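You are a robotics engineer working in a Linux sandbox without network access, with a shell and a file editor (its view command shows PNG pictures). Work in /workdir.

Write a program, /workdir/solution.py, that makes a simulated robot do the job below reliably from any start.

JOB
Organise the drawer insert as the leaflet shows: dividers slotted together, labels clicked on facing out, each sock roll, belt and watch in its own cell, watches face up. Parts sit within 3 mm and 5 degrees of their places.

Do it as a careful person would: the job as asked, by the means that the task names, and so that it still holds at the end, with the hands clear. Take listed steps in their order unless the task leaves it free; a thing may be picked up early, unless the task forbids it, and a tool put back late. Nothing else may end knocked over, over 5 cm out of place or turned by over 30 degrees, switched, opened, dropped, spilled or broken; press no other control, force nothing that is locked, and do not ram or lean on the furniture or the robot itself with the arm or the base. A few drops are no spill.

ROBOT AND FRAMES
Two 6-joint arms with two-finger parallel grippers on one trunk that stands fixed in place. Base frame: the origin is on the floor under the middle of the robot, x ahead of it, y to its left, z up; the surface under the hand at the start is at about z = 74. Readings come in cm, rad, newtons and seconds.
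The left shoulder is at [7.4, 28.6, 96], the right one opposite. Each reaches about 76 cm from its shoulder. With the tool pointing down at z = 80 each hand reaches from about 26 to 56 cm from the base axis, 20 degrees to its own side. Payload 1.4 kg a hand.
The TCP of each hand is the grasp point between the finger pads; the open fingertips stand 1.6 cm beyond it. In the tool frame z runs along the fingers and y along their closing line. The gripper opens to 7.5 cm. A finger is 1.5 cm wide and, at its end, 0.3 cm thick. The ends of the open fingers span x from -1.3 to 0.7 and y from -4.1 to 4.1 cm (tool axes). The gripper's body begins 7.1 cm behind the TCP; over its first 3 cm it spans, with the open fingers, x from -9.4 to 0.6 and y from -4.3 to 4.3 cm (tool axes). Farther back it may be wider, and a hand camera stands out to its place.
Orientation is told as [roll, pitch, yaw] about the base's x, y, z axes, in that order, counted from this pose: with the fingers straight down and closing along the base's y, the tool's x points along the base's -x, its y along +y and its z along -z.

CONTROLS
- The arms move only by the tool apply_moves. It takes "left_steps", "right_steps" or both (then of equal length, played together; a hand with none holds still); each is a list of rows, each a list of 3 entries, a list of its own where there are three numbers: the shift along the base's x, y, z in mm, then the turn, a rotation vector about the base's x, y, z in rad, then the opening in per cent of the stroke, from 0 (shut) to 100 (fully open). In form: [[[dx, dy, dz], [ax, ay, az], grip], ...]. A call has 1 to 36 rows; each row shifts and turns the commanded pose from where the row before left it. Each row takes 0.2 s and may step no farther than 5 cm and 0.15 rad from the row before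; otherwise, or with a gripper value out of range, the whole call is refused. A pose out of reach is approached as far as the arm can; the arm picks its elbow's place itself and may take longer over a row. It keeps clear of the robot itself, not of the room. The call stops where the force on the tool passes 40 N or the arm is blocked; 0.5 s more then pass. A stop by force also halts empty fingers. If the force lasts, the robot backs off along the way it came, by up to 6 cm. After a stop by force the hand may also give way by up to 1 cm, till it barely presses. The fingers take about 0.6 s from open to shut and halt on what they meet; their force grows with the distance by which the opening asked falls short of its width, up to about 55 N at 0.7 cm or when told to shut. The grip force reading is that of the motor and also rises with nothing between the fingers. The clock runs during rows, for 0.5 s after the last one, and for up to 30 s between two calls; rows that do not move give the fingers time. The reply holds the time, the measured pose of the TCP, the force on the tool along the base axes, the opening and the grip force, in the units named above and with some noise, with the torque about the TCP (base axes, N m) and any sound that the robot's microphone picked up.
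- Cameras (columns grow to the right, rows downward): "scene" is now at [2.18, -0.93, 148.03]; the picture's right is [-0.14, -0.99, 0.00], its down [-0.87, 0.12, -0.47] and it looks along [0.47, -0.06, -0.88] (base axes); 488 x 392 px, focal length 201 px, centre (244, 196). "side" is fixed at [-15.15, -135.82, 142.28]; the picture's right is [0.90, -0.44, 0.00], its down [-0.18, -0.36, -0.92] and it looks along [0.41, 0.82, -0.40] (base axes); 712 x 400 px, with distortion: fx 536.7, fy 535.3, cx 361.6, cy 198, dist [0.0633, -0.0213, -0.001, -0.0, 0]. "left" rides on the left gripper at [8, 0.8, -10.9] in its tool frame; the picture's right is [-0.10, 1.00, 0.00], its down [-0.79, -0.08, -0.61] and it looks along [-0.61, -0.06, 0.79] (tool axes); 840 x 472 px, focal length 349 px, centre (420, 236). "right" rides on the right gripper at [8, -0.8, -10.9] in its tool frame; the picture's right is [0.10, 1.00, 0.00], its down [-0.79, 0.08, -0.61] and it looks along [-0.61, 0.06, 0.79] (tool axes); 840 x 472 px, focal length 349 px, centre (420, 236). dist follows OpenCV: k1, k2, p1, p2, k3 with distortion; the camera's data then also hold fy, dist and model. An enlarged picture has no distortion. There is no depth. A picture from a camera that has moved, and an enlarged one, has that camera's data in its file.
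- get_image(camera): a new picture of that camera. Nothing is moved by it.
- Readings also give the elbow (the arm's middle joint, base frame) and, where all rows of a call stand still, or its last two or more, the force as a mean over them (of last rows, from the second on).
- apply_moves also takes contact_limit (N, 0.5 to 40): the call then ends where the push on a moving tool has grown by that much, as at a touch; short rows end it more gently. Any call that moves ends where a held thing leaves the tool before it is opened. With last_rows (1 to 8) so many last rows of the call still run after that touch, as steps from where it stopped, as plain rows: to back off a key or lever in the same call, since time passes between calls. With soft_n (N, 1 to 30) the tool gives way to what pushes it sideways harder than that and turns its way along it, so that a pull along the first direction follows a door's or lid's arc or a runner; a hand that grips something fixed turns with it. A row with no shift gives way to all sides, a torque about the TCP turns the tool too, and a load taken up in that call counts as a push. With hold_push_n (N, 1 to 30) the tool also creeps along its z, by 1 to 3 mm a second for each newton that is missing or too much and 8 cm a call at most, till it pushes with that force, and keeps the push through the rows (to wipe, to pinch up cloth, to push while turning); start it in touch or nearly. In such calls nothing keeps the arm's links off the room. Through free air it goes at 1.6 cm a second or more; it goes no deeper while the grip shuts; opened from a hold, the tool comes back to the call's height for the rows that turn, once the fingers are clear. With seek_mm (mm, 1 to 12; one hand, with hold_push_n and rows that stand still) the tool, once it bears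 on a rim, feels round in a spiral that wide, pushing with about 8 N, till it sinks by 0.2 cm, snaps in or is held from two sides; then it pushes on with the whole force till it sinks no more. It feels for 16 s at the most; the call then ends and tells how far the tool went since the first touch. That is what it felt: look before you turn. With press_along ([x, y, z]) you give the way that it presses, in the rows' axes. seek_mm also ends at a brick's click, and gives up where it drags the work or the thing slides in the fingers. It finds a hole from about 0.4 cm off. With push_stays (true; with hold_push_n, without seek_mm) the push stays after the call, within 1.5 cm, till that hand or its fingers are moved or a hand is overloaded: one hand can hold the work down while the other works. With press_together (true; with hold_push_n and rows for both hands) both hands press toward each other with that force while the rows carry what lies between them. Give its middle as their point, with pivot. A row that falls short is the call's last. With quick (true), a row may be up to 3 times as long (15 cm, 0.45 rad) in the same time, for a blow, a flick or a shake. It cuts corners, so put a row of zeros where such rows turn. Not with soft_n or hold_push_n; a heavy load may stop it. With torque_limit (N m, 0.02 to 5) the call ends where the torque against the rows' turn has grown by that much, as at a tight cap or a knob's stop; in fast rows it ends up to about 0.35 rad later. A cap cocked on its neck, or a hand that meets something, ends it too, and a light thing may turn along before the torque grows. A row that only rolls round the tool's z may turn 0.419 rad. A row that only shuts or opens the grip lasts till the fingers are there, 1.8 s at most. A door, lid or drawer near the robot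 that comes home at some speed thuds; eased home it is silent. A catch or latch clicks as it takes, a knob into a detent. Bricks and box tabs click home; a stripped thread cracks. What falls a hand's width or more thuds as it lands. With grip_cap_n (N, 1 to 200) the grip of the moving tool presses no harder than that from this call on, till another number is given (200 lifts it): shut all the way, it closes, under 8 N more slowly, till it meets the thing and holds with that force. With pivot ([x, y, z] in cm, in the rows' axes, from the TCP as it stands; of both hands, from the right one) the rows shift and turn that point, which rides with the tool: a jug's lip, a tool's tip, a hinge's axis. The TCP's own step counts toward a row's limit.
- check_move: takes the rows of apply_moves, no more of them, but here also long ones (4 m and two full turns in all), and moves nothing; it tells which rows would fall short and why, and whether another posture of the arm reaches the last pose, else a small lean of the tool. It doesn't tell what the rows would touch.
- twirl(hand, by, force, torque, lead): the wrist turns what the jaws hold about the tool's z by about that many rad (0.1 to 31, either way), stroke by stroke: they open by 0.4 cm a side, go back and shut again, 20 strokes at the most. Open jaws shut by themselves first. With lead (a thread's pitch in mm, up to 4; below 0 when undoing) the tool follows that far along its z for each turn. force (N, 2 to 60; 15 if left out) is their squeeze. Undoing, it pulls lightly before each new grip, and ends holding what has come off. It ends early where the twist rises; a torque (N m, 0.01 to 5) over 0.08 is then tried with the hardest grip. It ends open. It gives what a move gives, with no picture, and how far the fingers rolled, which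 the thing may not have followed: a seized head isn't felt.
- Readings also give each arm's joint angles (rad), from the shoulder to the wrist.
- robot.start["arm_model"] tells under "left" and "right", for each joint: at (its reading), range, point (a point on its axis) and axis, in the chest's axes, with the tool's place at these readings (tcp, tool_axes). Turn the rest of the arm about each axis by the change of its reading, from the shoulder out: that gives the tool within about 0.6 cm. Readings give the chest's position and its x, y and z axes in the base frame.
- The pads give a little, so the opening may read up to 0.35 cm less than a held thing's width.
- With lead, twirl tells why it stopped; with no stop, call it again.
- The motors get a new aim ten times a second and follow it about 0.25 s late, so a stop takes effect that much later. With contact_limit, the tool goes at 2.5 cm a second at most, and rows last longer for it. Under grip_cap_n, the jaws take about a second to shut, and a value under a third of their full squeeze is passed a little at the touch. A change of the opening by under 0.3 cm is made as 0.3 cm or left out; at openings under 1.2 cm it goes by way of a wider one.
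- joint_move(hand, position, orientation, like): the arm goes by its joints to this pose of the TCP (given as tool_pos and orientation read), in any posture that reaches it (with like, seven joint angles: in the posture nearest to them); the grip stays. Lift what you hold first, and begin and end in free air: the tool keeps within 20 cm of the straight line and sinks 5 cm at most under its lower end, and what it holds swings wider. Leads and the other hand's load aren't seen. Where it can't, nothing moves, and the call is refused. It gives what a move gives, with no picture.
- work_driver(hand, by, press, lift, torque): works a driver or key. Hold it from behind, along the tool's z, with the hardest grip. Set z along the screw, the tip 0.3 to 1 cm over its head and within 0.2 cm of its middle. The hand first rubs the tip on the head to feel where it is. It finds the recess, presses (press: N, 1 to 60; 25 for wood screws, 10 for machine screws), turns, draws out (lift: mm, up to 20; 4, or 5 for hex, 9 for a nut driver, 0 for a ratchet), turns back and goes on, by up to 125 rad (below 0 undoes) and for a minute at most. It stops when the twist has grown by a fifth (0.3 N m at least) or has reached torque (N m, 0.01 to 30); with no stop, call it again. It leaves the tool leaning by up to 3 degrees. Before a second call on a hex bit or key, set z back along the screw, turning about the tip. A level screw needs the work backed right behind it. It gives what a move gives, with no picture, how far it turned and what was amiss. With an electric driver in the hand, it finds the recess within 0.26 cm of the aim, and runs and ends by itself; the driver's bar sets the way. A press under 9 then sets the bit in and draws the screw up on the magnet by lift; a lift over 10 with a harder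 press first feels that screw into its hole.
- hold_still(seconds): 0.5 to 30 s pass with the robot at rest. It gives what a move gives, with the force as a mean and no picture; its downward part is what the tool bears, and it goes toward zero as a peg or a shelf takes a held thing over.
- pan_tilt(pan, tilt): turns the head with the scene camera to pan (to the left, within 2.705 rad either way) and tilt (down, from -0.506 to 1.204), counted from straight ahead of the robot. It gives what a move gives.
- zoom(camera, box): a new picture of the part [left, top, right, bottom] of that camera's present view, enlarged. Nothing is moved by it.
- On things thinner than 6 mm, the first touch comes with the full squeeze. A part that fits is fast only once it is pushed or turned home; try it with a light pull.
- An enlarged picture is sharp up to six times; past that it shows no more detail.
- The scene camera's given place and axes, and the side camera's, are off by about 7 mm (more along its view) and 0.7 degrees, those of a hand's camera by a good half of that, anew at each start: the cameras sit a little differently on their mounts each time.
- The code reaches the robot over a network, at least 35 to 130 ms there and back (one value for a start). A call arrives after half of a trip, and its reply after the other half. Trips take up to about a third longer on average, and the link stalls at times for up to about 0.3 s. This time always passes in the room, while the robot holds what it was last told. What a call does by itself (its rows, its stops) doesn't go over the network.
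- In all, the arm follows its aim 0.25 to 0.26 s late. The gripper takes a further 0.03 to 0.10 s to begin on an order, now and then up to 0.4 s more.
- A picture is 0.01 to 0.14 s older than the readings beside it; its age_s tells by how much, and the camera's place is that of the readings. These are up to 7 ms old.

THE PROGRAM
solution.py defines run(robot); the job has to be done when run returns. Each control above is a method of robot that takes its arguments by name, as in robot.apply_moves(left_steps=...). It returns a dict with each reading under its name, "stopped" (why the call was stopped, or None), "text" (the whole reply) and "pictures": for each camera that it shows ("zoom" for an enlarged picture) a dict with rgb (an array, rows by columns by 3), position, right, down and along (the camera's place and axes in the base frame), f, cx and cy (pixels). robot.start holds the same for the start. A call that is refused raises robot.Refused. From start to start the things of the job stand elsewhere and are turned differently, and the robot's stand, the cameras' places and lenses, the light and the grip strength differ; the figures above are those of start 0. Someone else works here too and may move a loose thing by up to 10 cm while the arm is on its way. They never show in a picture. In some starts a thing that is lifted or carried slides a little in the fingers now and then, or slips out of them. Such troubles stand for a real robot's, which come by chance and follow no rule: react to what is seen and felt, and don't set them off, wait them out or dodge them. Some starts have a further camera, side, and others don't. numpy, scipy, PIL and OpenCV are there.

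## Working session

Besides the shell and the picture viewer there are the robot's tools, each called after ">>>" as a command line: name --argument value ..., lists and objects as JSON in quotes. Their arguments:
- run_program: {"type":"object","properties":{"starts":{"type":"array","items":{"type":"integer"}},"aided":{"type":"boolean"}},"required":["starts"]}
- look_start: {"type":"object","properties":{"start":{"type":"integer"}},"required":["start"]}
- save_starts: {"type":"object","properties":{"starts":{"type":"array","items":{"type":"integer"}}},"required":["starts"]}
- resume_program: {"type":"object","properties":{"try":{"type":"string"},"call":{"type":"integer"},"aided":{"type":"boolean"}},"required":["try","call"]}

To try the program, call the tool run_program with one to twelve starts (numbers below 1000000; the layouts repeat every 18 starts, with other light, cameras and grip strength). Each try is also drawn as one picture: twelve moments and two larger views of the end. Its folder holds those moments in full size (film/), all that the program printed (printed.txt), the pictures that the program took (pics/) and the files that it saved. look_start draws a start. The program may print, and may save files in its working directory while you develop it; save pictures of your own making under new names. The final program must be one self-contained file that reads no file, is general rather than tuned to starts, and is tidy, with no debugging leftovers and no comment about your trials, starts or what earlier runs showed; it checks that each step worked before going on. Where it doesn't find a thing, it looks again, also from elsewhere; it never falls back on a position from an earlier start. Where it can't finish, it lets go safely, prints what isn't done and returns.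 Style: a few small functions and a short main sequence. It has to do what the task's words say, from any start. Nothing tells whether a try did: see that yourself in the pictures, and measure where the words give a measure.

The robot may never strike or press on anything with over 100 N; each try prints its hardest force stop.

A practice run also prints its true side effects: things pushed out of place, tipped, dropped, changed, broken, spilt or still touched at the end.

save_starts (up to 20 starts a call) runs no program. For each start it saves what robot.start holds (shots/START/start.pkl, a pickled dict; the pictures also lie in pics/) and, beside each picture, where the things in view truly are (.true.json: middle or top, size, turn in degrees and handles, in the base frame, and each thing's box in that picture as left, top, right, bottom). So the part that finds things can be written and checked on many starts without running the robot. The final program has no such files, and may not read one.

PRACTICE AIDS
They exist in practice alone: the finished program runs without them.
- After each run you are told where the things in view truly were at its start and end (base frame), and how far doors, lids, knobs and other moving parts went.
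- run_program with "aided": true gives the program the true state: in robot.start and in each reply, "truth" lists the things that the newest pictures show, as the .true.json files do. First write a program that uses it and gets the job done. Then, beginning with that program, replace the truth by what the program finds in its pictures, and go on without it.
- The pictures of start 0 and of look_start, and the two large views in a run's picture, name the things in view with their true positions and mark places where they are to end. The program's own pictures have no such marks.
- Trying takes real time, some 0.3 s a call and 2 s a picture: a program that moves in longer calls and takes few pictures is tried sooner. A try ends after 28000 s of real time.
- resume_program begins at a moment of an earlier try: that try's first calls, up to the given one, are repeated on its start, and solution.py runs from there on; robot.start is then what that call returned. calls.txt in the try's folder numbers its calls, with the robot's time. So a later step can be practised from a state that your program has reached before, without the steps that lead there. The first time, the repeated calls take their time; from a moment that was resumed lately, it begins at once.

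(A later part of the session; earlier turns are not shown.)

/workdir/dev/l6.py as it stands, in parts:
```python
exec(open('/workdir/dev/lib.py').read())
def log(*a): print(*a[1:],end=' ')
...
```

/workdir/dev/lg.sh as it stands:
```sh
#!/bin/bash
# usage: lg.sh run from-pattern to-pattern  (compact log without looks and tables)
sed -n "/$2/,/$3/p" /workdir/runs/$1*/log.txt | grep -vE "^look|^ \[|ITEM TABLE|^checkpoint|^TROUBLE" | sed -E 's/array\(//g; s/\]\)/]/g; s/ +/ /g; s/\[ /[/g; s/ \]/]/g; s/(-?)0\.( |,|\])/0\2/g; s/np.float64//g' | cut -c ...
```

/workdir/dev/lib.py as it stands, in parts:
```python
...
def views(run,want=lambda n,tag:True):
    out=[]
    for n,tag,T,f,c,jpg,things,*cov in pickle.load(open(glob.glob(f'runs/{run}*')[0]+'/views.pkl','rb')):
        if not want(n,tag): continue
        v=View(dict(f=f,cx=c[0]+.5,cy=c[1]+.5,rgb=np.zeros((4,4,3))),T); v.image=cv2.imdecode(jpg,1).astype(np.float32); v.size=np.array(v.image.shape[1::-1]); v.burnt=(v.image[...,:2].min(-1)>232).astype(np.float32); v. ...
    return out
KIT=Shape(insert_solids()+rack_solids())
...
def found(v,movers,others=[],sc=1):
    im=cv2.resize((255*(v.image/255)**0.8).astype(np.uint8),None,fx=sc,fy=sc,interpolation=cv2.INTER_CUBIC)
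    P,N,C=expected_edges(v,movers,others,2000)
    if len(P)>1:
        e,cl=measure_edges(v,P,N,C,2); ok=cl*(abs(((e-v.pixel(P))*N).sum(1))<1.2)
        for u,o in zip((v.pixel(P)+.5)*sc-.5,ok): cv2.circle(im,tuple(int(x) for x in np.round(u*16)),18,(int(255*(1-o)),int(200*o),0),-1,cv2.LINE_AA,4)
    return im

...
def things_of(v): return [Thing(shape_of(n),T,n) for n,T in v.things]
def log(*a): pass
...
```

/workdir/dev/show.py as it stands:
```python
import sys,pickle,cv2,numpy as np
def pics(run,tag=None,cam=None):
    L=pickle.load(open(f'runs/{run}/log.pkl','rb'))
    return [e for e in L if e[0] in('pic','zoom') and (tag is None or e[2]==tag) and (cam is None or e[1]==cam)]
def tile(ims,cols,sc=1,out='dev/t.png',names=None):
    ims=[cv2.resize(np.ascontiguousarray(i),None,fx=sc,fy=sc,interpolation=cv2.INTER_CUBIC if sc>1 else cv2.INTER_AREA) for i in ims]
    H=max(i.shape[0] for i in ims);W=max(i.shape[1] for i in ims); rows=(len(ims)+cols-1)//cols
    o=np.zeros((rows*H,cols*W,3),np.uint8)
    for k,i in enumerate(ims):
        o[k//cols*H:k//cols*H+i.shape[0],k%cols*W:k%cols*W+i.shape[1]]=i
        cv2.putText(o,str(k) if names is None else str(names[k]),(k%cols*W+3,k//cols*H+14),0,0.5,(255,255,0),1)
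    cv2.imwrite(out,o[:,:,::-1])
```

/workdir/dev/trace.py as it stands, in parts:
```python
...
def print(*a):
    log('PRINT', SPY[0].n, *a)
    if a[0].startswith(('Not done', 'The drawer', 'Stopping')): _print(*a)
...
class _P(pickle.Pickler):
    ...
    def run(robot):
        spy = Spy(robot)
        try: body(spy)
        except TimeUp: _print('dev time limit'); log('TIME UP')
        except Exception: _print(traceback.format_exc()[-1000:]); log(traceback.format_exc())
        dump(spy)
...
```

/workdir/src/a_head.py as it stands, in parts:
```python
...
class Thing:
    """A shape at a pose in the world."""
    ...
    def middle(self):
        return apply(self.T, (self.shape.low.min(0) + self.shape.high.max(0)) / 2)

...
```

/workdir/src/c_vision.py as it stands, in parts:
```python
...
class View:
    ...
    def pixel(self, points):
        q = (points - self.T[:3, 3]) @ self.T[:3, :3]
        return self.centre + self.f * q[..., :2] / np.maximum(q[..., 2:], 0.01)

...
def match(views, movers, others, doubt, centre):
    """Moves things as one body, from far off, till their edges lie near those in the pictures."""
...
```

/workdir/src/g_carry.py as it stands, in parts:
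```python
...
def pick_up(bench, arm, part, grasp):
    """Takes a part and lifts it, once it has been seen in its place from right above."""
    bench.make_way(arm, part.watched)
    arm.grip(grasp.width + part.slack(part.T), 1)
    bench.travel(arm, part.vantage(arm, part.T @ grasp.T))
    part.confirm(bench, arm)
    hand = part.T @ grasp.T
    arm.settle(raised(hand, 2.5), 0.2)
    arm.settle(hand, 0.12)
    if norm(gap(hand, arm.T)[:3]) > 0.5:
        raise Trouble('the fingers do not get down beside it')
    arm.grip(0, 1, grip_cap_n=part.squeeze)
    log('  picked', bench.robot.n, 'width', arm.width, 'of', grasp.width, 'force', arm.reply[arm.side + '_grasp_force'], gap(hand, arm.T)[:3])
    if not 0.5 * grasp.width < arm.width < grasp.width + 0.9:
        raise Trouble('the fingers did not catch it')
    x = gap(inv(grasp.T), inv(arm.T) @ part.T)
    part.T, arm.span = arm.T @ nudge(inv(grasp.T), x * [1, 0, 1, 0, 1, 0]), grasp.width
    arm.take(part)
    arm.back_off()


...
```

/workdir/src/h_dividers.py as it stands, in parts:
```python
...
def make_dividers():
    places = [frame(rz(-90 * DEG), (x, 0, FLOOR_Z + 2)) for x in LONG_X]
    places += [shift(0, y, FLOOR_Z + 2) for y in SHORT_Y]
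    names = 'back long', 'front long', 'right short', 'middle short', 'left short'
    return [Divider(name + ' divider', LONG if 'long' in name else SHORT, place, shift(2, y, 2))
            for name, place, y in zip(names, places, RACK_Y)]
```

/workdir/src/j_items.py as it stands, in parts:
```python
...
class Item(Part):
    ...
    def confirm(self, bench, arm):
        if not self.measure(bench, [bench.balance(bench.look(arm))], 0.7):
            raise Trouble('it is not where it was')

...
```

>>> run_program --starts '[36,37,38,39,40,41,42,43,44,45,48,53]'

```text
start 36: the program ran to its end; ended at 2703 s after 1174 calls; force stops 0; side effects: none; picture: runs/026_start36/film.png
truly, at the start (base frame, cm): drawer insert middle [35.5, -4.0, 78.0], turned -90.0 degrees; long divider middle [37.5, 16.5, 76.8], turned 0.0 degrees; long divider middle [37.5, 20.3, 76.8], turned 0.0 degrees; short divider middle [37.5, 24.1, 76.8], turned 0.0 degrees; short divider middle [37.5, 27.9, 76.8], turned 0.0 degrees; short divider middle [37.5, 31.7, 76.8], turned 0.0 degrees; sock roll middle [41.9, -26.0, 77.2], turned -96.0 degrees; sock roll middle [24.5, -34.8, 77.2], turned -90.0 degrees; sock roll middle [41.9, -43.6, 77.2], turned -84.0 degrees; sock roll middle [33.2, -26.0, 77.2], turned -96.0 degrees; sock roll middle [50.6, -30.6, 77.2], turned 127.0 degrees; sock roll middle [33.8, -45.8, 77.2], turned -98.0 degrees; coiled belt middle [50.6, -43.6, 76.3], turned -90.0 degrees; coiled belt middle [24.5, -26.0, 76.3], turned 20.0 degrees; coiled belt middle [33.2, -34.8, 76.3], turned 130.0 degrees; padded watch middle [53.0, -53.6, 76.2], turned 159.0 degrees
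truly, at the end (base frame, cm): drawer insert middle [35.5, -3.9, 78.0], turned -90.0 degrees; long divider middle [39.5, -3.9, 77.6], turned -90.0 degrees; long divider middle [31.5, -3.9, 77.6], turned -90.0 degrees; short divider middle [35.4, -11.4, 77.6], turned 0.0 degrees; short divider middle [35.5, -3.9, 77.6], turned 0.0 degrees; short divider middle [35.5, 3.6, 77.6], turned 0.0 degrees; sock roll middle [43.6, 7.6, 78.0], turned -90.0 degrees; sock roll middle [35.5, 7.4, 78.0], turned 90.0 degrees; sock roll middle [27.6, 7.4, 78.0], turned 89.0 degrees; sock roll middle [43.4, -0.2, 78.0], turned -90.0 degrees; sock roll middle [35.6, 0.0, 78.0], turned -90.0 degrees; sock roll middle [27.5, -0.1, 78.0], turned 90.0 degrees; coiled belt middle [50.6, -43.6, 76.3], turned -90.0 degrees; coiled belt middle [24.5, -26.0, 76.3], turned 20.0 degrees; coiled belt middle [33.2, -34.8, 76.3], turned 130.0 degrees; padded watch middle [53.0, -53.6, 76.2], turned 159.0 degrees
dev time limit

start 37: the program ran to its end; ended at 2702 s after 1306 calls; force stops 0; side effects: none; picture: runs/026_start37/film.png
truly, at the start (base frame, cm): drawer insert middle [45.9, -4.0, 78.0], turned -91.0 degrees; long divider middle [48.2, 16.4, 76.8], turned -1.0 degrees; long divider middle [48.2, 20.2, 76.8], turned -1.0 degrees; short divider middle [48.3, 24.0, 76.8], turned -1.0 degrees; short divider middle [48.4, 27.8, 76.8], turned -1.0 degrees; short divider middle [48.4, 31.6, 76.8], turned -1.0 degrees; sock roll middle [51.9, -26.1, 77.2], turned -97.0 degrees; sock roll middle [34.4, -34.7, 77.2], turned -91.0 degrees; sock roll middle [51.7, -43.7, 77.2], turned -85.0 degrees; sock roll middle [43.2, -26.0, 77.2], turned -97.0 degrees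; sock roll middle [60.5, -35.1, 77.2], turned -91.0 degrees; sock roll middle [43.0, -43.6, 77.2], turned -85.0 degrees; coiled belt middle [60.6, -48.8, 76.2], turned 144.0 degrees; coiled belt middle [34.5, -25.9, 76.3], turned 19.0 degrees; coiled belt middle [43.1, -34.8, 76.3], turned 129.0 degrees; padded watch middle [62.1, -25.4, 77.0], turned 55.0 degrees
truly, at the end (base frame, cm): drawer insert middle [45.9, -4.0, 78.0], turned -91.0 degrees; long divider middle [49.9, -4.1, 77.6], turned -91.0 degrees; long divider middle [41.8, -4.0, 77.6], turned -91.0 degrees; short divider middle [45.7, -11.6, 77.6], turned -1.0 degrees; short divider middle [45.8, -4.0, 77.6], turned -1.0 degrees; short divider middle [46.0, 3.5, 77.6], turned -1.0 degrees; sock roll middle [54.1, 7.2, 78.0], turned -91.0 degrees; sock roll middle [46.4, 7.7, 78.0], turned 88.0 degrees; sock roll middle [38.2, 7.5, 78.0], turned 89.0 degrees; sock roll middle [53.8, -0.5, 78.0], turned -92.0 degrees; sock roll middle [46.3, -0.3, 78.0], turned -91.0 degrees; sock roll middle [37.8, 0.0, 78.0], turned 90.0 degrees; coiled belt middle [60.6, -49.0, 76.2], turned 145.0 degrees; coiled belt middle [34.5, -25.9, 76.3], turned 19.0 degrees; coiled belt middle [43.1, -34.8, 76.3], turned 129.0 degrees; padded watch middle [62.1, -25.4, 77.0], turned 55.0 degrees
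dev time limit

start 38: the program ran to its end; ended at 2703 s after 1172 calls; force stops 0; side effects: none; picture: runs/026_start38/film.png
truly, at the start (base frame, cm): drawer insert middle [40.5, 1.0, 78.0], turned -90.0 degrees; long divider middle [42.5, 21.5, 76.8], turned 0.0 degrees; long divider middle [42.5, 25.3, 76.8], turned 0.0 degrees; short divider middle [42.5, 29.1, 76.8], turned 0.0 degrees; short divider middle [42.5, 32.9, 76.8], turned 0.0 degrees; short divider middle [42.5, 36.7, 76.8], turned 0.0 degrees; sock roll middle [46.9, -21.0, 77.2], turned -96.0 degrees; sock roll middle [26.2, -30.8, 77.2], turned 58.0 degrees; sock roll middle [46.9, -38.6, 77.2], turned -84.0 degrees; sock roll middle [38.2, -21.0, 77.2], turned -96.0 degrees; sock roll middle [56.5, -28.2, 77.2], turned 8.0 degrees; sock roll middle [38.2, -38.6, 77.2], turned -84.0 degrees; coiled belt middle [55.6, -38.6, 76.3], turned -90.0 degrees; coiled belt middle [29.5, -21.0, 76.3], turned 20.0 degrees; coiled belt middle [39.8, -31.1, 76.3], turned 2.0 degrees; padded watch middle [55.6, -21.0, 77.0], turned -90.0 degrees
truly, at the end (base frame, cm): drawer insert middle [40.5, 1.0, 78.0], turned -90.0 degrees; long divider middle [44.5, 1.0, 77.6], turned -90.0 degrees; long divider middle [36.5, 1.0, 77.6], turned -90.0 degrees; short divider middle [40.5, -6.5, 77.6], turned 0.0 degrees; short divider middle [40.5, 1.0, 77.6], turned 0.0 degrees; short divider middle [40.5, 8.6, 77.6], turned 0.0 degrees; sock roll middle [46.9, -21.0, 77.2], turned -96.0 degrees; sock roll middle [40.4, -2.7, 78.0], turned 90.0 degrees; sock roll middle [32.4, 12.5, 78.0], turned 90.0 degrees; sock roll middle [48.4, 4.9, 78.0], turned -88.0 degrees; sock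 roll middle [40.4, 4.8, 78.0], turned 90.0 degrees; sock roll middle [32.5, 4.8, 78.0], turned 90.0 degrees; coiled belt middle [55.6, -38.6, 76.3], turned -90.0 degrees; coiled belt middle [29.5, -21.0, 76.3], turned 20.0 degrees; coiled belt middle [39.8, -31.1, 76.3], turned 2.0 degrees; padded watch middle [55.6, -21.0, 77.0], turned -90.0 degrees
dev time limit

start 39: the program ran to its end; ended at 2702 s after 1167 calls; force stops 0; side effects: none; picture: runs/026_start39/film.png
truly, at the start (base frame, cm): drawer insert middle [40.5, 6.0, 78.0], turned -90.0 degrees; long divider middle [42.5, 26.5, 76.8], turned 0.0 degrees; long divider middle [42.5, 30.3, 76.8], turned 0.0 degrees; short divider middle [42.5, 34.1, 76.8], turned 0.0 degrees; short divider middle [42.5, 37.9, 76.8], turned 0.0 degrees; short divider middle [42.5, 41.7, 76.8], turned 0.0 degrees; sock roll middle [46.9, -16.0, 77.2], turned -96.0 degrees; sock roll middle [29.5, -24.8, 77.2], turned -90.0 degrees; sock roll middle [46.9, -33.6, 77.2], turned -84.0 degrees; sock roll middle [38.2, -16.0, 77.2], turned -96.0 degrees; sock roll middle [57.2, -15.0, 77.2], turned 93.0 degrees; sock roll middle [35.3, -32.9, 77.2], turned -136.0 degrees; coiled belt middle [57.2, -30.1, 76.3], turned 128.0 degrees; coiled belt middle [29.5, -16.0, 76.3], turned 20.0 degrees; coiled belt middle [36.9, -24.4, 76.3], turned -96.0 degrees; padded watch middle [55.0, -43.7, 76.2], turned -172.0 degrees
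truly, at the end (base frame, cm): drawer insert middle [40.5, 6.1, 78.0], turned -90.0 degrees; long divider middle [44.4, 6.1, 77.6], turned -90.0 degrees; long divider middle [36.4, 6.1, 77.6], turned -90.0 degrees; short divider middle [40.4, -1.4, 77.6], turned 0.0 degrees; short divider middle [40.4, 6.1, 77.6], turned 0.0 degrees; short divider middle [40.4, 13.6, 77.6], turned 0.0 degrees; sock roll middle [46.9, -16.0, 77.2], turned -96.0 degrees; sock roll middle [29.5, -24.8, 77.2], turned -90.0 degrees; sock roll middle [32.3, 17.2, 78.0], turned 89.0 degrees; sock roll middle [48.2, 9.7, 78.0], turned -90.0 degrees; sock roll middle [40.8, 10.0, 78.0], turned 91.0 degrees; sock roll middle [32.6, 9.8, 78.0], turned -90.0 degrees; coiled belt middle [57.2, -30.1, 76.3], turned 128.0 degrees; coiled belt middle [29.5, -16.0, 76.3], turned 20.0 degrees; coiled belt middle [36.9, -24.4, 76.3], turned -96.0 degrees; padded watch middle [55.0, -43.7, 76.2], turned -172.0 degrees
dev time limit

start 40: the program ran to its end; ended at 2710 s after 1175 calls; force stops 0; side effects: none; picture: runs/026_start40/film.png
truly, at the start (base frame, cm): drawer insert middle [40.5, 6.0, 78.0], turned -90.0 degrees; long divider middle [42.5, 26.5, 76.8], turned 0.0 degrees; long divider middle [42.5, 30.3, 76.8], turned 0.0 degrees; short divider middle [42.5, 34.1, 76.8], turned 0.0 degrees; short divider middle [42.5, 37.9, 76.8], turned 0.0 degrees; short divider middle [42.5, 41.7, 76.8], turned 0.0 degrees; sock roll middle [46.9, -16.0, 77.2], turned -96.0 degrees; sock roll middle [29.5, -24.8, 77.2], turned -90.0 degrees; sock roll middle [46.9, -33.6, 77.2], turned -84.0 degrees; sock roll middle [39.9, -16.1, 77.2], turned 2.0 degrees;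 sock roll middle [55.1, -27.4, 77.2], turned -70.0 degrees; sock roll middle [38.0, -35.1, 77.2], turned -96.0 degrees; coiled belt middle [51.4, -43.6, 75.5], turned -136.0 degrees; coiled belt middle [29.5, -16.0, 76.3], turned 20.0 degrees; coiled belt middle [38.2, -24.8, 76.3], turned 130.0 degrees; padded watch middle [56.0, -18.5, 77.0], turned -48.0 degrees
truly, at the end (base frame, cm): drawer insert middle [40.5, 6.1, 78.0], turned -90.0 degrees; long divider middle [44.4, 6.0, 77.6], turned -90.0 degrees; long divider middle [36.4, 6.0, 77.6], turned -90.0 degrees; short divider middle [40.4, -1.5, 77.6], turned 0.0 degrees; short divider middle [40.5, 6.0, 77.6], turned 0.0 degrees; short divider middle [40.4, 13.6, 77.6], turned 0.0 degrees; sock roll middle [46.9, -16.0, 77.2], turned -96.0 degrees; sock roll middle [29.5, -24.8, 77.2], turned -90.0 degrees; sock roll middle [32.4, 17.3, 78.0], turned 90.0 degrees; sock roll middle [48.5, 9.8, 78.0], turned -90.0 degrees; sock roll middle [40.4, 9.7, 78.0], turned 89.0 degrees; sock roll middle [32.5, 9.9, 78.0], turned 91.0 degrees; coiled belt middle [51.4, -43.6, 75.5], turned -136.0 degrees; coiled belt middle [29.5, -16.0, 76.3], turned 20.0 degrees; coiled belt middle [38.2, -24.8, 76.3], turned 130.0 degrees; padded watch middle [56.0, -18.5, 77.0], turned -48.0 degrees
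dev time limit

start 41: the program ran to its end; ended at 2703 s after 1207 calls; force stops 0; side effects: none; picture: runs/026_start41/film.png
truly, at the start (base frame, cm): drawer insert middle [45.5, 11.0, 78.0], turned -90.0 degrees; long divider middle [47.5, 31.5, 76.8], turned 0.0 degrees; long divider middle [47.5, 35.3, 76.8], turned 0.0 degrees; short divider middle [47.5, 39.1, 76.8], turned 0.0 degrees; short divider middle [47.5, 42.9, 76.8], turned 0.0 degrees; short divider middle [47.5, 46.7, 76.8], turned 0.0 degrees; sock roll middle [51.9, -11.0, 77.2], turned -96.0 degrees; sock roll middle [31.5, -20.2, 77.2], turned -99.0 degrees; sock roll middle [51.9, -28.6, 77.2], turned -84.0 degrees; sock roll middle [43.2, -11.0, 77.2], turned -96.0 degrees; sock roll middle [52.9, -37.8, 76.4], turned 26.0 degrees; sock roll middle [43.2, -28.6, 77.2], turned -84.0 degrees; coiled belt middle [59.4, -22.9, 76.3], turned 72.0 degrees; coiled belt middle [33.0, -11.8, 76.3], turned 79.0 degrees; coiled belt middle [43.2, -19.8, 76.3], turned 130.0 degrees; padded watch middle [63.1, -9.2, 77.0], turned 120.0 degrees
truly, at the end (base frame, cm): drawer insert middle [45.5, 11.0, 78.0], turned -90.0 degrees; long divider middle [49.5, 11.0, 77.6], turned -90.0 degrees; long divider middle [41.5, 11.0, 77.6], turned -90.0 degrees; short divider middle [45.4, 3.5, 77.6], turned 0.0 degrees; short divider middle [45.5, 11.0, 77.6], turned 0.0 degrees; short divider middle [45.4, 18.5, 77.6], turned 0.0 degrees; sock roll middle [51.9, -11.0, 77.2], turned -96.0 degrees; sock roll middle [45.6, 22.4, 78.0], turned -89.0 degrees; sock roll middle [37.5, 22.4, 78.0], turned 91.0 degrees; sock roll middle [53.4, 14.8, 78.0], turned -91.0 degrees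; sock roll middle [45.9, 14.7, 78.0], turned 90.0 degrees; sock roll middle [43.2, -28.6, 77.2], turned -84.0 degrees; coiled belt middle [59.4, -22.9, 76.3], turned 72.0 degrees; coiled belt middle [33.0, -11.8, 76.3], turned 79.0 degrees; coiled belt middle [43.2, -19.8, 76.3], turned 130.0 degrees; padded watch middle [63.1, -9.2, 77.0], turned 120.0 degrees
dev time limit

start 42: the program ran to its end; ended at 2702 s after 1172 calls; force stops 0; side effects: none; picture: runs/026_start42/film.png
truly, at the start (base frame, cm): drawer insert middle [39.9, 1.9, 78.0], turned -90.0 degrees; long divider middle [41.8, 22.4, 76.8], turned 0.0 degrees; long divider middle [41.8, 26.2, 76.8], turned 0.0 degrees; short divider middle [41.8, 30.0, 76.8], turned 0.0 degrees; short divider middle [41.7, 33.8, 76.8], turned 0.0 degrees; short divider middle [41.7, 37.6, 76.8], turned 0.0 degrees; sock roll middle [46.4, -20.1, 77.2], turned -96.0 degrees; sock roll middle [29.0, -28.9, 77.2], turned -90.0 degrees; sock roll middle [44.6, -37.2, 77.2], turned 177.0 degrees; sock roll middle [37.7, -20.1, 77.2], turned -96.0 degrees; sock roll middle [57.0, -29.2, 77.2], turned 92.0 degrees; sock roll middle [37.7, -37.7, 77.2], turned -84.0 degrees; coiled belt middle [51.8, -48.8, 75.5], turned 57.0 degrees; coiled belt middle [28.9, -20.1, 76.3], turned 20.0 degrees; coiled belt middle [37.7, -28.9, 76.3], turned 130.0 degrees; padded watch middle [57.3, -21.2, 77.0], turned -62.0 degrees
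truly, at the end (base frame, cm): drawer insert middle [39.8, 2.0, 78.0], turned -90.0 degrees; long divider middle [43.8, 2.0, 77.6], turned -90.0 degrees; long divider middle [35.8, 2.0, 77.6], turned -90.0 degrees; short divider middle [39.9, -5.5, 77.6], turned 0.0 degrees; short divider middle [39.8, 2.0, 77.6], turned 0.0 degrees; short divider middle [39.8, 9.4, 77.6], turned 0.0 degrees; sock roll middle [46.4, -20.1, 77.2], turned -96.0 degrees; sock roll middle [29.0, -28.9, 77.2], turned -90.0 degrees; sock roll middle [31.7, 13.2, 78.0], turned -90.0 degrees; sock roll middle [47.7, 5.6, 78.0], turned -90.0 degrees; sock roll middle [40.1, 5.7, 78.0], turned 90.0 degrees; sock roll middle [31.8, 6.0, 78.0], turned 90.0 degrees; coiled belt middle [51.8, -48.8, 75.5], turned 57.0 degrees; coiled belt middle [28.9, -20.1, 76.3], turned 20.0 degrees; coiled belt middle [37.7, -28.9, 76.3], turned 130.0 degrees; padded watch middle [57.3, -21.2, 77.0], turned -62.0 degrees
dev time limit

start 43: the program ran to its end; ended at 2701 s after 1243 calls; force stops 0; side effects: none; picture: runs/026_start43/film.png
truly, at the start (base frame, cm): drawer insert middle [45.5, -4.0, 78.0], turned -90.0 degrees; long divider middle [47.5, 16.5, 76.8], turned 0.0 degrees; long divider middle [47.5, 20.3, 76.8], turned 0.0 degrees; short divider middle [47.5, 24.1, 76.8], turned 0.0 degrees; short divider middle [47.5, 27.9, 76.8], turned 0.0 degrees; short divider middle [47.5, 31.7, 76.8], turned 0.0 degrees; sock roll middle [51.9, -26.0, 77.2], turned -96.0 degrees; sock roll middle [31.8, -39.0, 77.2], turned -148.0 degrees; sock roll middle [51.9, -43.6, 77.2], turned -84.0 degrees; sock roll middle [43.2, -26.0, 77.2], turned -96.0 degrees;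 sock roll middle [60.6, -34.8, 77.2], turned -90.0 degrees; sock roll middle [42.3, -45.5, 77.2], turned 7.0 degrees; coiled belt middle [62.1, -46.1, 76.3], turned -130.0 degrees; coiled belt middle [32.0, -29.2, 76.3], turned 178.0 degrees; coiled belt middle [43.2, -34.8, 76.3], turned 130.0 degrees; padded watch middle [60.6, -26.0, 77.0], turned -90.0 degrees
truly, at the end (base frame, cm): drawer insert middle [45.5, -3.9, 78.0], turned -90.0 degrees; long divider middle [49.5, -3.9, 77.6], turned -90.0 degrees; long divider middle [41.5, -3.9, 77.6], turned -90.0 degrees; short divider middle [45.5, -11.4, 77.6], turned 0.0 degrees; short divider middle [45.5, -3.9, 77.6], turned 0.0 degrees; short divider middle [45.5, 3.5, 77.6], turned 0.0 degrees; sock roll middle [51.9, -26.0, 77.2], turned -96.0 degrees; sock roll middle [45.8, 6.9, 78.0], turned -92.0 degrees; sock roll middle [37.5, 7.3, 78.0], turned 91.0 degrees; sock roll middle [53.5, -0.2, 78.0], turned -89.0 degrees; sock roll middle [45.8, -0.2, 78.0], turned -89.0 degrees; sock roll middle [37.6, -0.2, 78.0], turned 90.0 degrees; coiled belt middle [62.1, -46.1, 76.3], turned -130.0 degrees; coiled belt middle [32.0, -29.2, 76.3], turned 178.0 degrees; coiled belt middle [43.2, -34.8, 76.3], turned 130.0 degrees; padded watch middle [60.6, -26.0, 77.0], turned -90.0 degrees
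dev time limit

start 44: the program ran to its end; ended at 2701 s after 1200 calls; force stops 0; side effects: none; picture: runs/026_start44/film.png
truly, at the start (base frame, cm): drawer insert middle [35.5, 6.0, 78.0], turned -90.0 degrees; long divider middle [37.5, 26.5, 76.8], turned 0.0 degrees; long divider middle [37.5, 30.3, 76.8], turned 0.0 degrees; short divider middle [37.5, 34.1, 76.8], turned 0.0 degrees; short divider middle [37.5, 37.9, 76.8], turned 0.0 degrees; short divider middle [37.5, 41.7, 76.8], turned 0.0 degrees; sock roll middle [41.9, -16.0, 77.2], turned -96.0 degrees; sock roll middle [24.6, -26.9, 77.2], turned 15.0 degrees; sock roll middle [41.9, -33.6, 77.2], turned -84.0 degrees; sock roll middle [33.2, -16.0, 77.2], turned -96.0 degrees; sock roll middle [51.5, -29.4, 77.2], turned 112.0 degrees; sock roll middle [28.9, -37.3, 77.2], turned -101.0 degrees; coiled belt middle [47.1, -43.5, 75.5], turned 95.0 degrees; coiled belt middle [24.5, -16.0, 76.3], turned 20.0 degrees; coiled belt middle [33.2, -24.8, 76.3], turned 130.0 degrees; padded watch middle [50.9, -13.7, 77.0], turned -173.0 degrees
truly, at the end (base frame, cm): drawer insert middle [35.5, 6.1, 78.0], turned -90.0 degrees; long divider middle [39.5, 6.0, 77.6], turned -90.0 degrees; long divider middle [31.5, 6.0, 77.6], turned -90.0 degrees; short divider middle [35.4, -1.4, 77.6], turned 0.0 degrees; short divider middle [35.5, 6.0, 77.6], turned 0.0 degrees; short divider middle [35.4, 13.6, 77.6], turned 0.0 degrees; sock roll middle [41.9, -16.0, 77.2], turned -96.0 degrees; sock roll middle [35.2, 17.4, 78.0], turned 92.0 degrees; sock roll middle [27.7, 17.2, 78.0], turned 90.0 degrees; sock roll middle [43.2, 9.9, 78.0], turned -90.0 degrees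; sock roll middle [35.4, 9.9, 78.0], turned -90.0 degrees; sock roll middle [27.5, 9.8, 78.0], turned 89.0 degrees; coiled belt middle [47.1, -43.5, 75.5], turned 95.0 degrees; coiled belt middle [24.5, -16.0, 76.3], turned 20.0 degrees; coiled belt middle [33.2, -24.8, 76.3], turned 130.0 degrees; padded watch middle [50.9, -13.7, 77.0], turned -173.0 degrees
dev time limit

start 45: the program ran to its end; ended at 2704 s after 1157 calls; force stops 0; side effects: none; picture: runs/026_start45/film.png
truly, at the start (base frame, cm): drawer insert middle [40.5, 6.0, 78.0], turned -90.0 degrees; long divider middle [42.5, 26.5, 76.8], turned 0.0 degrees; long divider middle [42.5, 30.3, 76.8], turned 0.0 degrees; short divider middle [42.5, 34.1, 76.8], turned 0.0 degrees; short divider middle [42.5, 37.9, 76.8], turned 0.0 degrees; short divider middle [42.5, 41.7, 76.8], turned 0.0 degrees; sock roll middle [46.9, -16.0, 77.2], turned -96.0 degrees; sock roll middle [29.5, -24.8, 77.2], turned -90.0 degrees; sock roll middle [46.9, -33.6, 77.2], turned -84.0 degrees; sock roll middle [38.2, -16.0, 77.2], turned -96.0 degrees; sock roll middle [48.2, -41.6, 76.4], turned 169.0 degrees; sock roll middle [39.5, -39.4, 76.9], turned -109.0 degrees; coiled belt middle [58.8, -43.0, 75.5], turned 5.0 degrees; coiled belt middle [31.0, -16.0, 76.3], turned -85.0 degrees; coiled belt middle [38.2, -24.8, 76.3], turned 130.0 degrees; padded watch middle [56.3, -32.4, 77.0], turned 89.0 degrees
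truly, at the end (base frame, cm): drawer insert middle [40.5, 6.0, 78.0], turned -90.0 degrees; long divider middle [44.5, 6.0, 77.6], turned -90.0 degrees; long divider middle [36.5, 6.0, 77.6], turned -90.0 degrees; short divider middle [40.5, -1.5, 77.6], turned 0.0 degrees; short divider middle [40.5, 6.0, 77.6], turned 0.0 degrees; short divider middle [40.5, 13.5, 77.6], turned 0.0 degrees; sock roll middle [48.5, 17.2, 78.0], turned -90.0 degrees; sock roll middle [29.5, -24.8, 77.2], turned -90.0 degrees; sock roll middle [32.7, 17.4, 78.0], turned 90.0 degrees; sock roll middle [48.3, 9.8, 78.0], turned -89.0 degrees; sock roll middle [40.4, 9.9, 78.0], turned -90.0 degrees; sock roll middle [32.5, 9.8, 78.0], turned 90.0 degrees; coiled belt middle [58.8, -43.0, 75.5], turned 5.0 degrees; coiled belt middle [31.0, -16.0, 76.3], turned -85.0 degrees; coiled belt middle [38.2, -24.8, 76.3], turned 130.0 degrees; padded watch middle [56.3, -32.4, 77.0], turned 89.0 degrees
dev time limit

start 48: the program ran to its end; ended at 1091 s after 584 calls; force stops 0; side effects: none; picture: runs/026_start48/film.png
truly, at the start (base frame, cm): drawer insert middle [50.4, -3.5, 78.0], turned -92.0 degrees; long divider middle [53.0, 17.0, 76.8], turned -2.0 degrees; long divider middle [53.1, 20.8, 76.8], turned -2.0 degrees; short divider middle [53.2, 24.6, 76.8], turned -2.0 degrees; short divider middle [53.4, 28.4, 76.8], turned -2.0 degrees; short divider middle [53.5, 32.2, 76.8], turned -2.0 degrees; sock roll middle [56.2, -25.6, 77.2], turned -98.0 degrees; sock roll middle [38.6, -33.9, 77.2], turned -92.0 degrees; sock roll middle [55.7, -43.2, 77.2], turned -86.0 degrees; sock roll middle [47.5, -25.4, 77.2], turned -98.0 degrees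; sock roll middle [64.7, -34.7, 77.2], turned -92.0 degrees; sock roll middle [47.0, -43.0, 77.2], turned -86.0 degrees; coiled belt middle [61.1, -52.8, 75.5], turned 11.0 degrees; coiled belt middle [35.9, -25.7, 76.3], turned 85.0 degrees; coiled belt middle [47.3, -34.2, 76.3], turned 128.0 degrees; padded watch middle [64.9, -25.9, 77.0], turned -92.0 degrees
truly, at the end (base frame, cm): drawer insert middle [50.4, -3.5, 78.0], turned -92.0 degrees; long divider middle [53.4, 17.0, 77.6], turned -2.0 degrees; long divider middle [46.5, -3.4, 77.6], turned -92.0 degrees; short divider middle [53.2, 24.6, 76.8], turned -2.0 degrees; short divider middle [53.4, 28.4, 76.8], turned -2.0 degrees; short divider middle [53.5, 32.2, 76.8], turned -2.0 degrees; sock roll middle [56.3, -25.6, 77.2], turned -98.0 degrees; sock roll middle [38.6, -33.9, 77.2], turned -92.0 degrees; sock roll middle [55.7, -43.2, 77.2], turned -86.0 degrees; sock roll middle [47.6, -25.4, 77.2], turned -98.0 degrees; sock roll middle [64.7, -34.7, 77.2], turned -92.0 degrees; sock roll middle [47.0, -43.0, 77.2], turned -86.0 degrees; coiled belt middle [61.1, -52.8, 75.5], turned 11.0 degrees; coiled belt middle [35.9, -25.7, 76.3], turned 85.0 degrees; coiled belt middle [47.3, -34.2, 76.3], turned 128.0 degrees; padded watch middle [64.9, -25.9, 77.0], turned -92.0 degrees
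Stopping: without all dividers there are no cells to fill
Not done: back long divider, right short divider, middle short divider, left short divider, pink label, green label, yellow label, white sock, grey sock, black sock, pink sock, teal sock, red sock, black belt, brown belt, cream belt, gold watch, blue watch, red watch

start 53: the program ran to its end; ended at 887 s after 342 calls; force stops 0; side effects: none; picture: runs/026_start53/film.png
truly, at the start (base frame, cm): drawer insert middle [45.5, -4.0, 78.0], turned -90.0 degrees; long divider middle [47.5, 16.5, 76.8], turned 0.0 degrees; long divider middle [47.5, 20.3, 76.8], turned 0.0 degrees; short divider middle [47.5, 24.1, 76.8], turned 0.0 degrees; short divider middle [47.5, 27.9, 76.8], turned 0.0 degrees; short divider middle [47.5, 31.7, 76.8], turned 0.0 degrees; sock roll middle [51.1, -24.6, 77.2], turned 173.0 degrees; sock roll middle [32.4, -37.2, 77.2], turned 23.0 degrees; sock roll middle [51.9, -43.6, 77.2], turned -84.0 degrees; sock roll middle [43.2, -26.0, 77.2], turned -96.0 degrees; sock roll middle [62.2, -30.0, 77.2], turned -38.0 degrees; sock roll middle [43.2, -43.6, 77.2], turned -84.0 degrees; coiled belt middle [61.8, -53.8, 75.5], turned -55.0 degrees; coiled belt middle [34.5, -26.0, 76.3], turned 20.0 degrees; coiled belt middle [43.2, -34.8, 76.3], turned 130.0 degrees; padded watch middle [62.8, -22.1, 77.0], turned 2.0 degrees
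truly, at the end (base frame, cm): drawer insert middle [44.9, -2.3, 78.0], turned -92.0 degrees; long divider middle [48.5, 14.7, 77.5], turned -3.0 degrees; long divider middle [47.6, 20.4, 76.8], turned 0.0 degrees; short divider middle [47.5, 24.1, 76.8], turned 0.0 degrees; short divider middle [47.5, 27.9, 76.8], turned 0.0 degrees; short divider middle [47.5, 31.7, 76.8], turned 0.0 degrees; sock roll middle [51.1, -24.6, 77.2], turned 173.0 degrees; sock roll middle [32.4, -37.2, 77.2], turned 23.0 degrees; sock roll middle [51.9, -43.6, 77.2], turned -84.0 degrees; sock roll middle [43.2, -26.0, 77.2], turned -96.0 degrees; sock roll middle [62.2, -30.0, 77.2], turned -39.0 degrees; sock roll middle [43.2, -43.6, 77.2], turned -84.0 degrees; coiled belt middle [61.8, -53.8, 75.5], turned -55.0 degrees; coiled belt middle [34.5, -26.0, 76.3], turned 20.0 degrees; coiled belt middle [43.2, -34.8, 76.3], turned 130.0 degrees; padded watch middle [62.8, -22.1, 77.0], turned 2.0 degrees
Stopping: without all dividers there are no cells to fill
Not done: back long divider, front long divider, right short divider, middle short divider, left short divider, pink label, green label, yellow label, white sock, grey sock, black sock, pink sock, teal sock, red sock, black belt, brown belt, cream belt, gold watch, blue watch, red watch
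```

```bash
cd /workdir; for d in runs/026*; do echo "== $d $(grep -m1 'MOVE.*label' $d/log.txt | sed 's/.* t //') $(grep -m1 'MOVE.*sock' $d/log.txt | sed 's/.* t //')"; grep PRINT $d/log.txt | grep -v "Not done" | sed -E 's/PRINT [0-9]+ //' | cut -c1-70 | sort | uniq -c | tr '\n' ';' | sed -E 's/ +/ /g; s/the fingers do not get down beside it/NOTDOWN/g; s/it is not where it was/NOTWHERE/g'; echo; done
```

```text
== runs/026_start36 495.6 1226.2
 1 black sock: NOTWHERE put; 1 front long divider: it does not go down its slots; trying again; 1 grey sock: NOTWHERE put; 4 grey sock: it was not found; 1 pink sock: NOTWHERE put; 1 red sock: NOTWHERE; 1 red sock: NOTWHERE put; 3 teal sock: NOTWHERE; 1 teal sock: NOTWHERE put; 1 white sock: NOTWHERE; 1 white sock: NOTWHERE put; 4 white sock: it was not found; 1 yellow label: it was not found;
== runs/026_start37 772.5 1165.4
 2 black sock: NOTWHERE; 1 black sock: NOTWHERE put; 1 front long divider: it does not go down its slots; 3 front long divider: it does not go down its slots; trying again; 1 grey sock: NOTWHERE put; 4 grey sock: it was not found; 1 pink sock: it has caught on something; trying again; 3 red sock: NOTWHERE; 1 red sock: NOTWHERE put; 1 red sock: it was not found; 3 right short divider: it does not go down its slots; trying again; 4 white sock: NOTWHERE; 1 white sock: NOTWHERE put; 1 white sock: it was not found; 1 yellow label: it does not go over the wall; trying again;
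== runs/026_start38 487.9 974.9
 1 back long divider: it does not go down its slots; trying again; 1 black sock: NOTWHERE put; 4 black sock: it was not found; 1 grey sock: NOTWHERE put; 9 grey sock: it was not found; 1 red sock: NOTWHERE put; 1 right short divider: it does not go down its slots; trying again; 5 white sock: NOTWHERE; 4 white sock: it was not found;
== runs/026_start39 429.0 807.1
 1 black sock: a pose is out of reach of the right arm; 3 black sock: a pose is out of reach of the right arm; trying again; 1 black sock: NOTWHERE; 3 black sock: it was not found; 6 grey sock: NOTWHERE; 1 red sock: NOTWHERE put; 3 teal sock: NOTWHERE; 1 teal sock: it was not found; 4 white sock: NOTWHERE; 5 white sock: it was not found;
== runs/026_start40 425.8 1028.6
 8 grey sock: NOTWHERE; 1 red sock: NOTWHERE; 1 red sock: NOTWHERE put; 8 white sock: NOTWHERE;
== runs/026_start41 504.2 1849.5
 2 back long divider: it does not go down its slots; trying again; 10 green label: it was not found; 1 grey sock: NOTWHERE put; 4 grey sock: it was not found; 1 teal sock: NOTWHERE put; 4 white sock: NOTWHERE;
== runs/026_start42 462.6 1029.8
 1 black sock: NOTWHERE; 1 black sock: NOTWHERE put; 3 black sock: it was not found; 4 grey sock: NOTWHERE; 1 pink sock: NOTWHERE put; 4 pink sock: it was not found; 2 red sock: NOTWHERE; 1 red sock: NOTWHERE put; 1 red sock: it was not found; 1 teal sock: NOTWHERE put; 4 white sock: NOTWHERE;
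== runs/026_start43 558.7 1294.5
 3 back long divider: it does not go down its slots; trying again; 1 black sock: NOTWHERE put; 4 black sock: it was not found; 1 grey sock: NOTWHERE put; 4 grey sock: it was not found; 1 pink sock: NOTWHERE put; 1 red sock: NOTWHERE put; 4 red sock: it was not found; 4 white sock: NOTWHERE; 2 white sock: it was not found;
== runs/026_start44 450.4 1145.6
 1 black sock: the fingers did not catch it; 2 black sock: the right arm stopped: row 2 (row 2: the arm would meet th; 1 black sock: the right arm stopped: row 3 (row 3: the arm would meet th; 1 black sock: the right arm stopped: row 4 (row 4: the arm would meet th; 1 grey sock: NOTWHERE put; 4 grey sock: it was not found; 1 red sock: NOTWHERE put; 3 teal sock: NOTWHERE; 1 teal sock: NOTWHERE put; 5 white sock: NOTWHERE;
== runs/026_start45 444.5 892.9
 6 grey sock: NOTWHERE; 1 pink sock: NOTWHERE put; 1 red sock: NOTWHERE put; 4 red sock: it was not found; 1 teal sock: NOTWHERE put; 4 teal sock: it was not found; 1 white sock: NOTWHERE; 5 white sock: it was not found;
== runs/026_start48  
 1 Stopping: without all dividers there are no cells to fill; 8 back long divider: a pose is out of reach of the left arm; 24 back long divider: a pose is out of reach of the left arm; trying agai;
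== runs/026_start53  
 1 Stopping: without all dividers there are no cells to fill; 1 back long divider: it does not go down its slots; 3 back long divider: it does not go down its slots; trying again; 9 back long divider: it was not found; 9 front long divider: it was not found; 1 front long divider: NOTDOWN;
```

```bash
cd /workdir && dev/lg.sh 026_start36 "MOVE white" "MOVE pink sock" 140 | grep -v "^ measure" | head -48
```

```text
MOVE white sock 583 right 4.9 from [6.57 -22.07 -0.08] [yaw 85 lean 20] to [8. 11.25 0.95] [yaw 90 lean 20] set_down t 1226.2
 item white sock share 0.80 score -0.1 seen 1.0 at [6.46 -22.15 0.04] -6.2
PRINT 587 white sock: it is not where it was
 insert 0.65 [0 0.09 -0.28]
 item grey sock share 0.56 score 1.3 seen 1.0 at [-10.98 -30.9 -0.09] 0.3
 item black sock share 0.95 score 2.0 seen 1.0 at [6.5 -39.63 -0.04] 7.4
 item pink sock share 0.95 score 2.6 seen 2.0 at [-2.19 -22. -0.04] 174.6
 item teal sock share 0.86 score 3.8 seen 2.0 at [15.07 -26.61 0.04] 36.0
 item red sock share 0.88 score 3.1 seen 1.0 at [-1.67 -41.74 0.02] 174.7
 item black belt share 0.74 score 1.7 seen 1.0 at [15.24 -39.68 -0.1] 0.0
 item brown belt share 0.73 score 2.7 seen 2.0 at [-11. -21.97 -0.08] -0.0
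 item cream belt share 0.82 score 3.5 seen 1.1 at [-2.35 -30.92 -0.18] 0.0
 item gold watch share 0.69 score 1.0 seen 1.0 at [17.52 -49.56 -0.66] 70.2
 item blue watch share 0.81 score 2.8 seen 1.0 at [-14.27 -43.45 -0.05] 135.5
 item red watch share 0.73 score 2.9 seen 1.4 at [6.39 -30.85 0.05] -0.0
 found white sock 2.3
 item white sock share 0.72 score 2.4 seen 6.9 at [6.37 -22.06 0.01] 174.3
 judged white sock 33.36 6.1 False
 judged grey sock 43.57 0.6 False
 judged black sock 52.91 7.7 False
 judged pink sock 27.7 5.7 False
 judged teal sock 33.9 36.0 False
 judged red sock 45.94 6.1 False
 judged black belt 36.66 1.5 False
 judged brown belt 21.3 1.2 False
 judged cream belt 27.77 1.3 False
 judged gold watch 39.5 70.2 False
 judged blue watch 35.23 44.5 False
 judged red watch 24.32 0.2 False
MOVE white sock 608 right 4.9 from [6.37 -22.06 0.01] [yaw 84 lean 20] to [8. 11.25 0.95] [yaw 90 lean 20] set_down t 1315.5
 item white sock share 0.82 score 0.1 seen 1.0 at [6.37 -22.27 0.1] 173.9
 picked 616 width 4.75 of 4.9 force 16.2 [-0.09 0.03 -0.07]
 insert 0.61 [-0.01 0.09 -0.28]
 set down [0.04 0.11 0] [0.15 -0.1 0.06]
 item white sock share 0.84 score -4.9 seen 1.6 at [8.09 11.57 0.75] 179.8
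PRINT 633 white sock: it is not where it was put
 insert 0.63 [0 0.09 -0.24]
 item grey sock share 0.60 score 1.2 seen 1.0 at [-10.98 -30.93 -0.09] 0.8
 item black sock share 0.93 score 2.0 seen 1.0 at [6.49 -39.61 -0.03] 7.7
 item pink sock share 0.97 score 2.5 seen 2.0 at [-2.17 -21.98 -0.03] 174.4
 item teal sock share 0.84 score 3.8 seen 2.0 at [15.11 -26.58 0.05] 35.8
 item red sock share 0.90 score 3.1 seen 1.0 at [-1.7 -41.71 0.03] 176.4
 item black belt share 0.75 score 1.8 seen 1.0 at [15.24 -39.67 -0.1] 0.0
 item brown belt share 0.75 score 2.8 seen 2.0 at [-10.97 -21.96 -0.07] -0.0
 item cream belt share 0.85 score 3.6 seen 1.1 at [-2.32 -30.95 -0.17] 0.0
 item gold watch share 0.70 score 0.9 seen 1.0 at [17.54 -49.56 -0.66] 70.2
 item blue watch share 0.82 score 2.9 seen 1.0 at [-14.31 -43.37 0.04] 135.5
 item red watch share 0.74 score 2.9 seen 1.4 at [6.36 -30.85 0.06] 0.0
```

```bash
cd /workdir && cat > dev/i4.py <<'E'
import glob,re,sys,numpy as np
D={}
for f in glob.glob(f'runs/{sys.argv[1]}*/log.txt'):
    ctx='s'
    for l in open(f):
        if l.startswith('MOVE'): ctx='confirm'
        elif 'set down' in l: ctx='review'
        elif l.startswith('PRINT'): ctx='s'
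        m=re.match(r'\s+item (\w+ \w+) share (\S+) score (\S+) seen (\S+) at \[\s*(\S+)\s+(\S+)',l)
        if m:
            c=ctx if ctx!='s' else 'headcell' if float(m[6])>-15 else 'headout'
            D.setdefault((m[1],c),[]).append((float(m[2]),float(m[3]))); ctx='s'
for n in sorted({k[0] for k in D}):
    print('%-11s'%n,*['%s n%d sh %.2f/%.2f sc %.1f/%.1f |'%(c[:5],len(a),a[:,0].min(),np.median(a[:,0]),a[:,1].min(),np.median(a[:,1])) for c in ('confirm','review','headcell','headout') if (n,c) in D for a in [np.array(D[n,c])]])
E
python dev/i4.py 026; cat > dev/v6.py <<'E'
exec(open('/workdir/dev/lib.py').read())
ims=[]
for a in sys.argv[1:]:
    run,*ns=a.split(','); ns=list(map(int,ns))
    for v in views(run,lambda n,tag:tag=='measure' and n in ns)[:2*len(ns)]:
        th=things_of(v); im=found(v,th,[Thing(KIT)]+[Thing(d.shape,d.place) for d in make_dividers() if 'div' not in th[0].name])
        c=v.pixel(th[0].middle()).astype(int); x0=np.clip(c[0]-150,0,v.size[0]-300); y0=np.clip(c[1]-125,0,v.size[1]-250)
        im=im[y0:y0+250,x0:x0+300].copy(); cv2.putText(im,run[-2:]+' '+str(v.n)+' '+th[0].name,(5,240),0,0.6,(255,255,0),2); ims.append(im)
tile(ims,4)
E
grep -h "PRINT.*where it was" runs/026_start36/log.txt runs/026_start40/log.txt | head -14 | cut -c7-22 | tr '\n' ';'
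```

```text
black belt  heado n207 sh 0.43/0.85 sc 0.2/2.3 |
black sock  confi n18 sh 0.28/0.87 sc -5.2/1.6 | revie n11 sh 0.44/0.65 sc -4.7/0.1 | headc n120 sh 0.21/0.55 sc -2.5/0.8 | heado n91 sh 0.39/0.91 sc 0.9/2.1 |
blue watch  heado n207 sh 0.39/0.82 sc -0.1/2.3 |
brown belt  heado n207 sh 0.59/0.75 sc 1.2/2.3 |
cream belt  heado n207 sh 0.58/0.88 sc 1.0/3.4 |
gold watch  heado n207 sh 0.48/0.68 sc 0.0/2.3 |
grey sock   confi n30 sh 0.59/0.79 sc -4.5/-2.2 | revie n6 sh 0.42/0.57 sc -3.4/-2.2 | headc n59 sh 0.04/0.31 sc -4.0/-1.1 | heado n143 sh 0.07/0.75 sc -0.1/2.2 |
pink sock   confi n10 sh 0.70/0.83 sc 0.2/2.5 | revie n10 sh 0.48/0.61 sc -0.9/0.6 | headc n100 sh 0.34/0.55 sc -3.8/1.4 | heado n109 sh 0.73/0.92 sc 1.9/2.9 |
red sock    confi n16 sh 0.31/0.82 sc -3.0/2.1 | revie n9 sh 0.41/0.61 sc -1.2/-0.6 | headc n72 sh 0.26/0.60 sc -1.8/2.4 | heado n134 sh 0.56/0.90 sc 2.4/3.2 |
red watch   heado n207 sh 0.61/0.82 sc 2.3/2.9 |
teal sock   confi n19 sh 0.45/0.71 sc -2.4/1.1 | revie n10 sh 0.47/0.65 sc -1.5/0.0 | headc n91 sh 0.28/0.58 sc -1.5/1.3 | heado n116 sh 0.67/0.85 sc 2.6/4.0 |
white sock  confi n54 sh 0.61/0.80 sc -3.8/-1.1 | revie n6 sh 0.79/0.88 sc -4.9/0.9 | headc n37 sh 0.32/0.71 sc -3.5/-1.1 | heado n152 sh 0.00/0.87 sc -2.2/2.5 |
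587 white sock: ;633 white sock: ;721 grey sock: i;831 black sock: ;904 pink sock: i;955 teal sock: i;986 teal sock: i;1014 teal sock: ;1045 teal sock: ;1091 red sock: i;1122 red sock: i;529 white sock: ;557 white sock: ;583 white sock: ;
```

```bash
cd /workdir && python dev/v6.py 026_start36,587,633,721,831,904,955,1091 026_start40,529
```

```text
(no output)
```

View /workdir/dev/t.png

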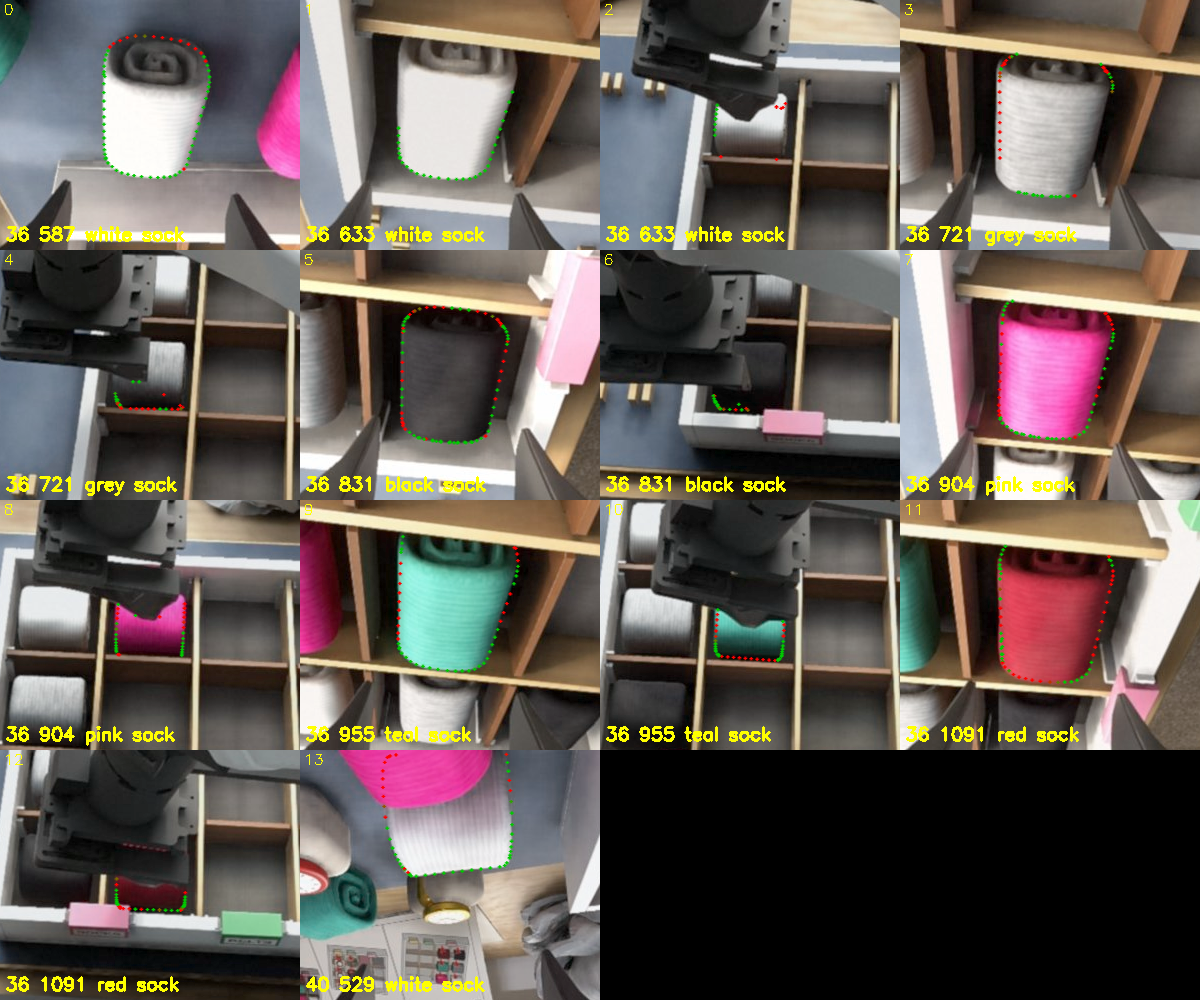

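```bash
cd /workdir && ls runs/026_start36 | grep -v ck_ | tr '\n' ' '; cat dev/scn.py | head -20
```

```text
calls.pkl calls.txt film film.png log.txt pics printed.txt solution.py views.pkl def kit_things(): return [Thing(KIT)]+[Thing(LONG if y<26 else SHORT,shift(2,y,2)) for y in RACK_Y]
def survey(s):
    d=glob.glob(f'runs/00[45]_start{s}')[0]; return [load_pic(f'{d}/pics/{n}') for n in ('005_scene','006_zoom','007_zoom','008_zoom','009_zoom','010_zoom')]
def truth(s):
    seen={}
    for f in glob.glob(f'shots/{s}/pics/*.true.json'):
        for t in json.load(open(f))['things']: seen[(t['name'],tuple(t['centre']))]=t
    ins=[t for t in seen.values() if t['name']=='drawer insert'][0]; W=frame(rz((ins['yaw']+90)*DEG),ins['centre'][:2]+[74.8])
    return W,[(t['name'],apply(inv(W),t['centre']),t['yaw']-ins['yaw']-90,t['tilt']) for t in seen.values()]
```

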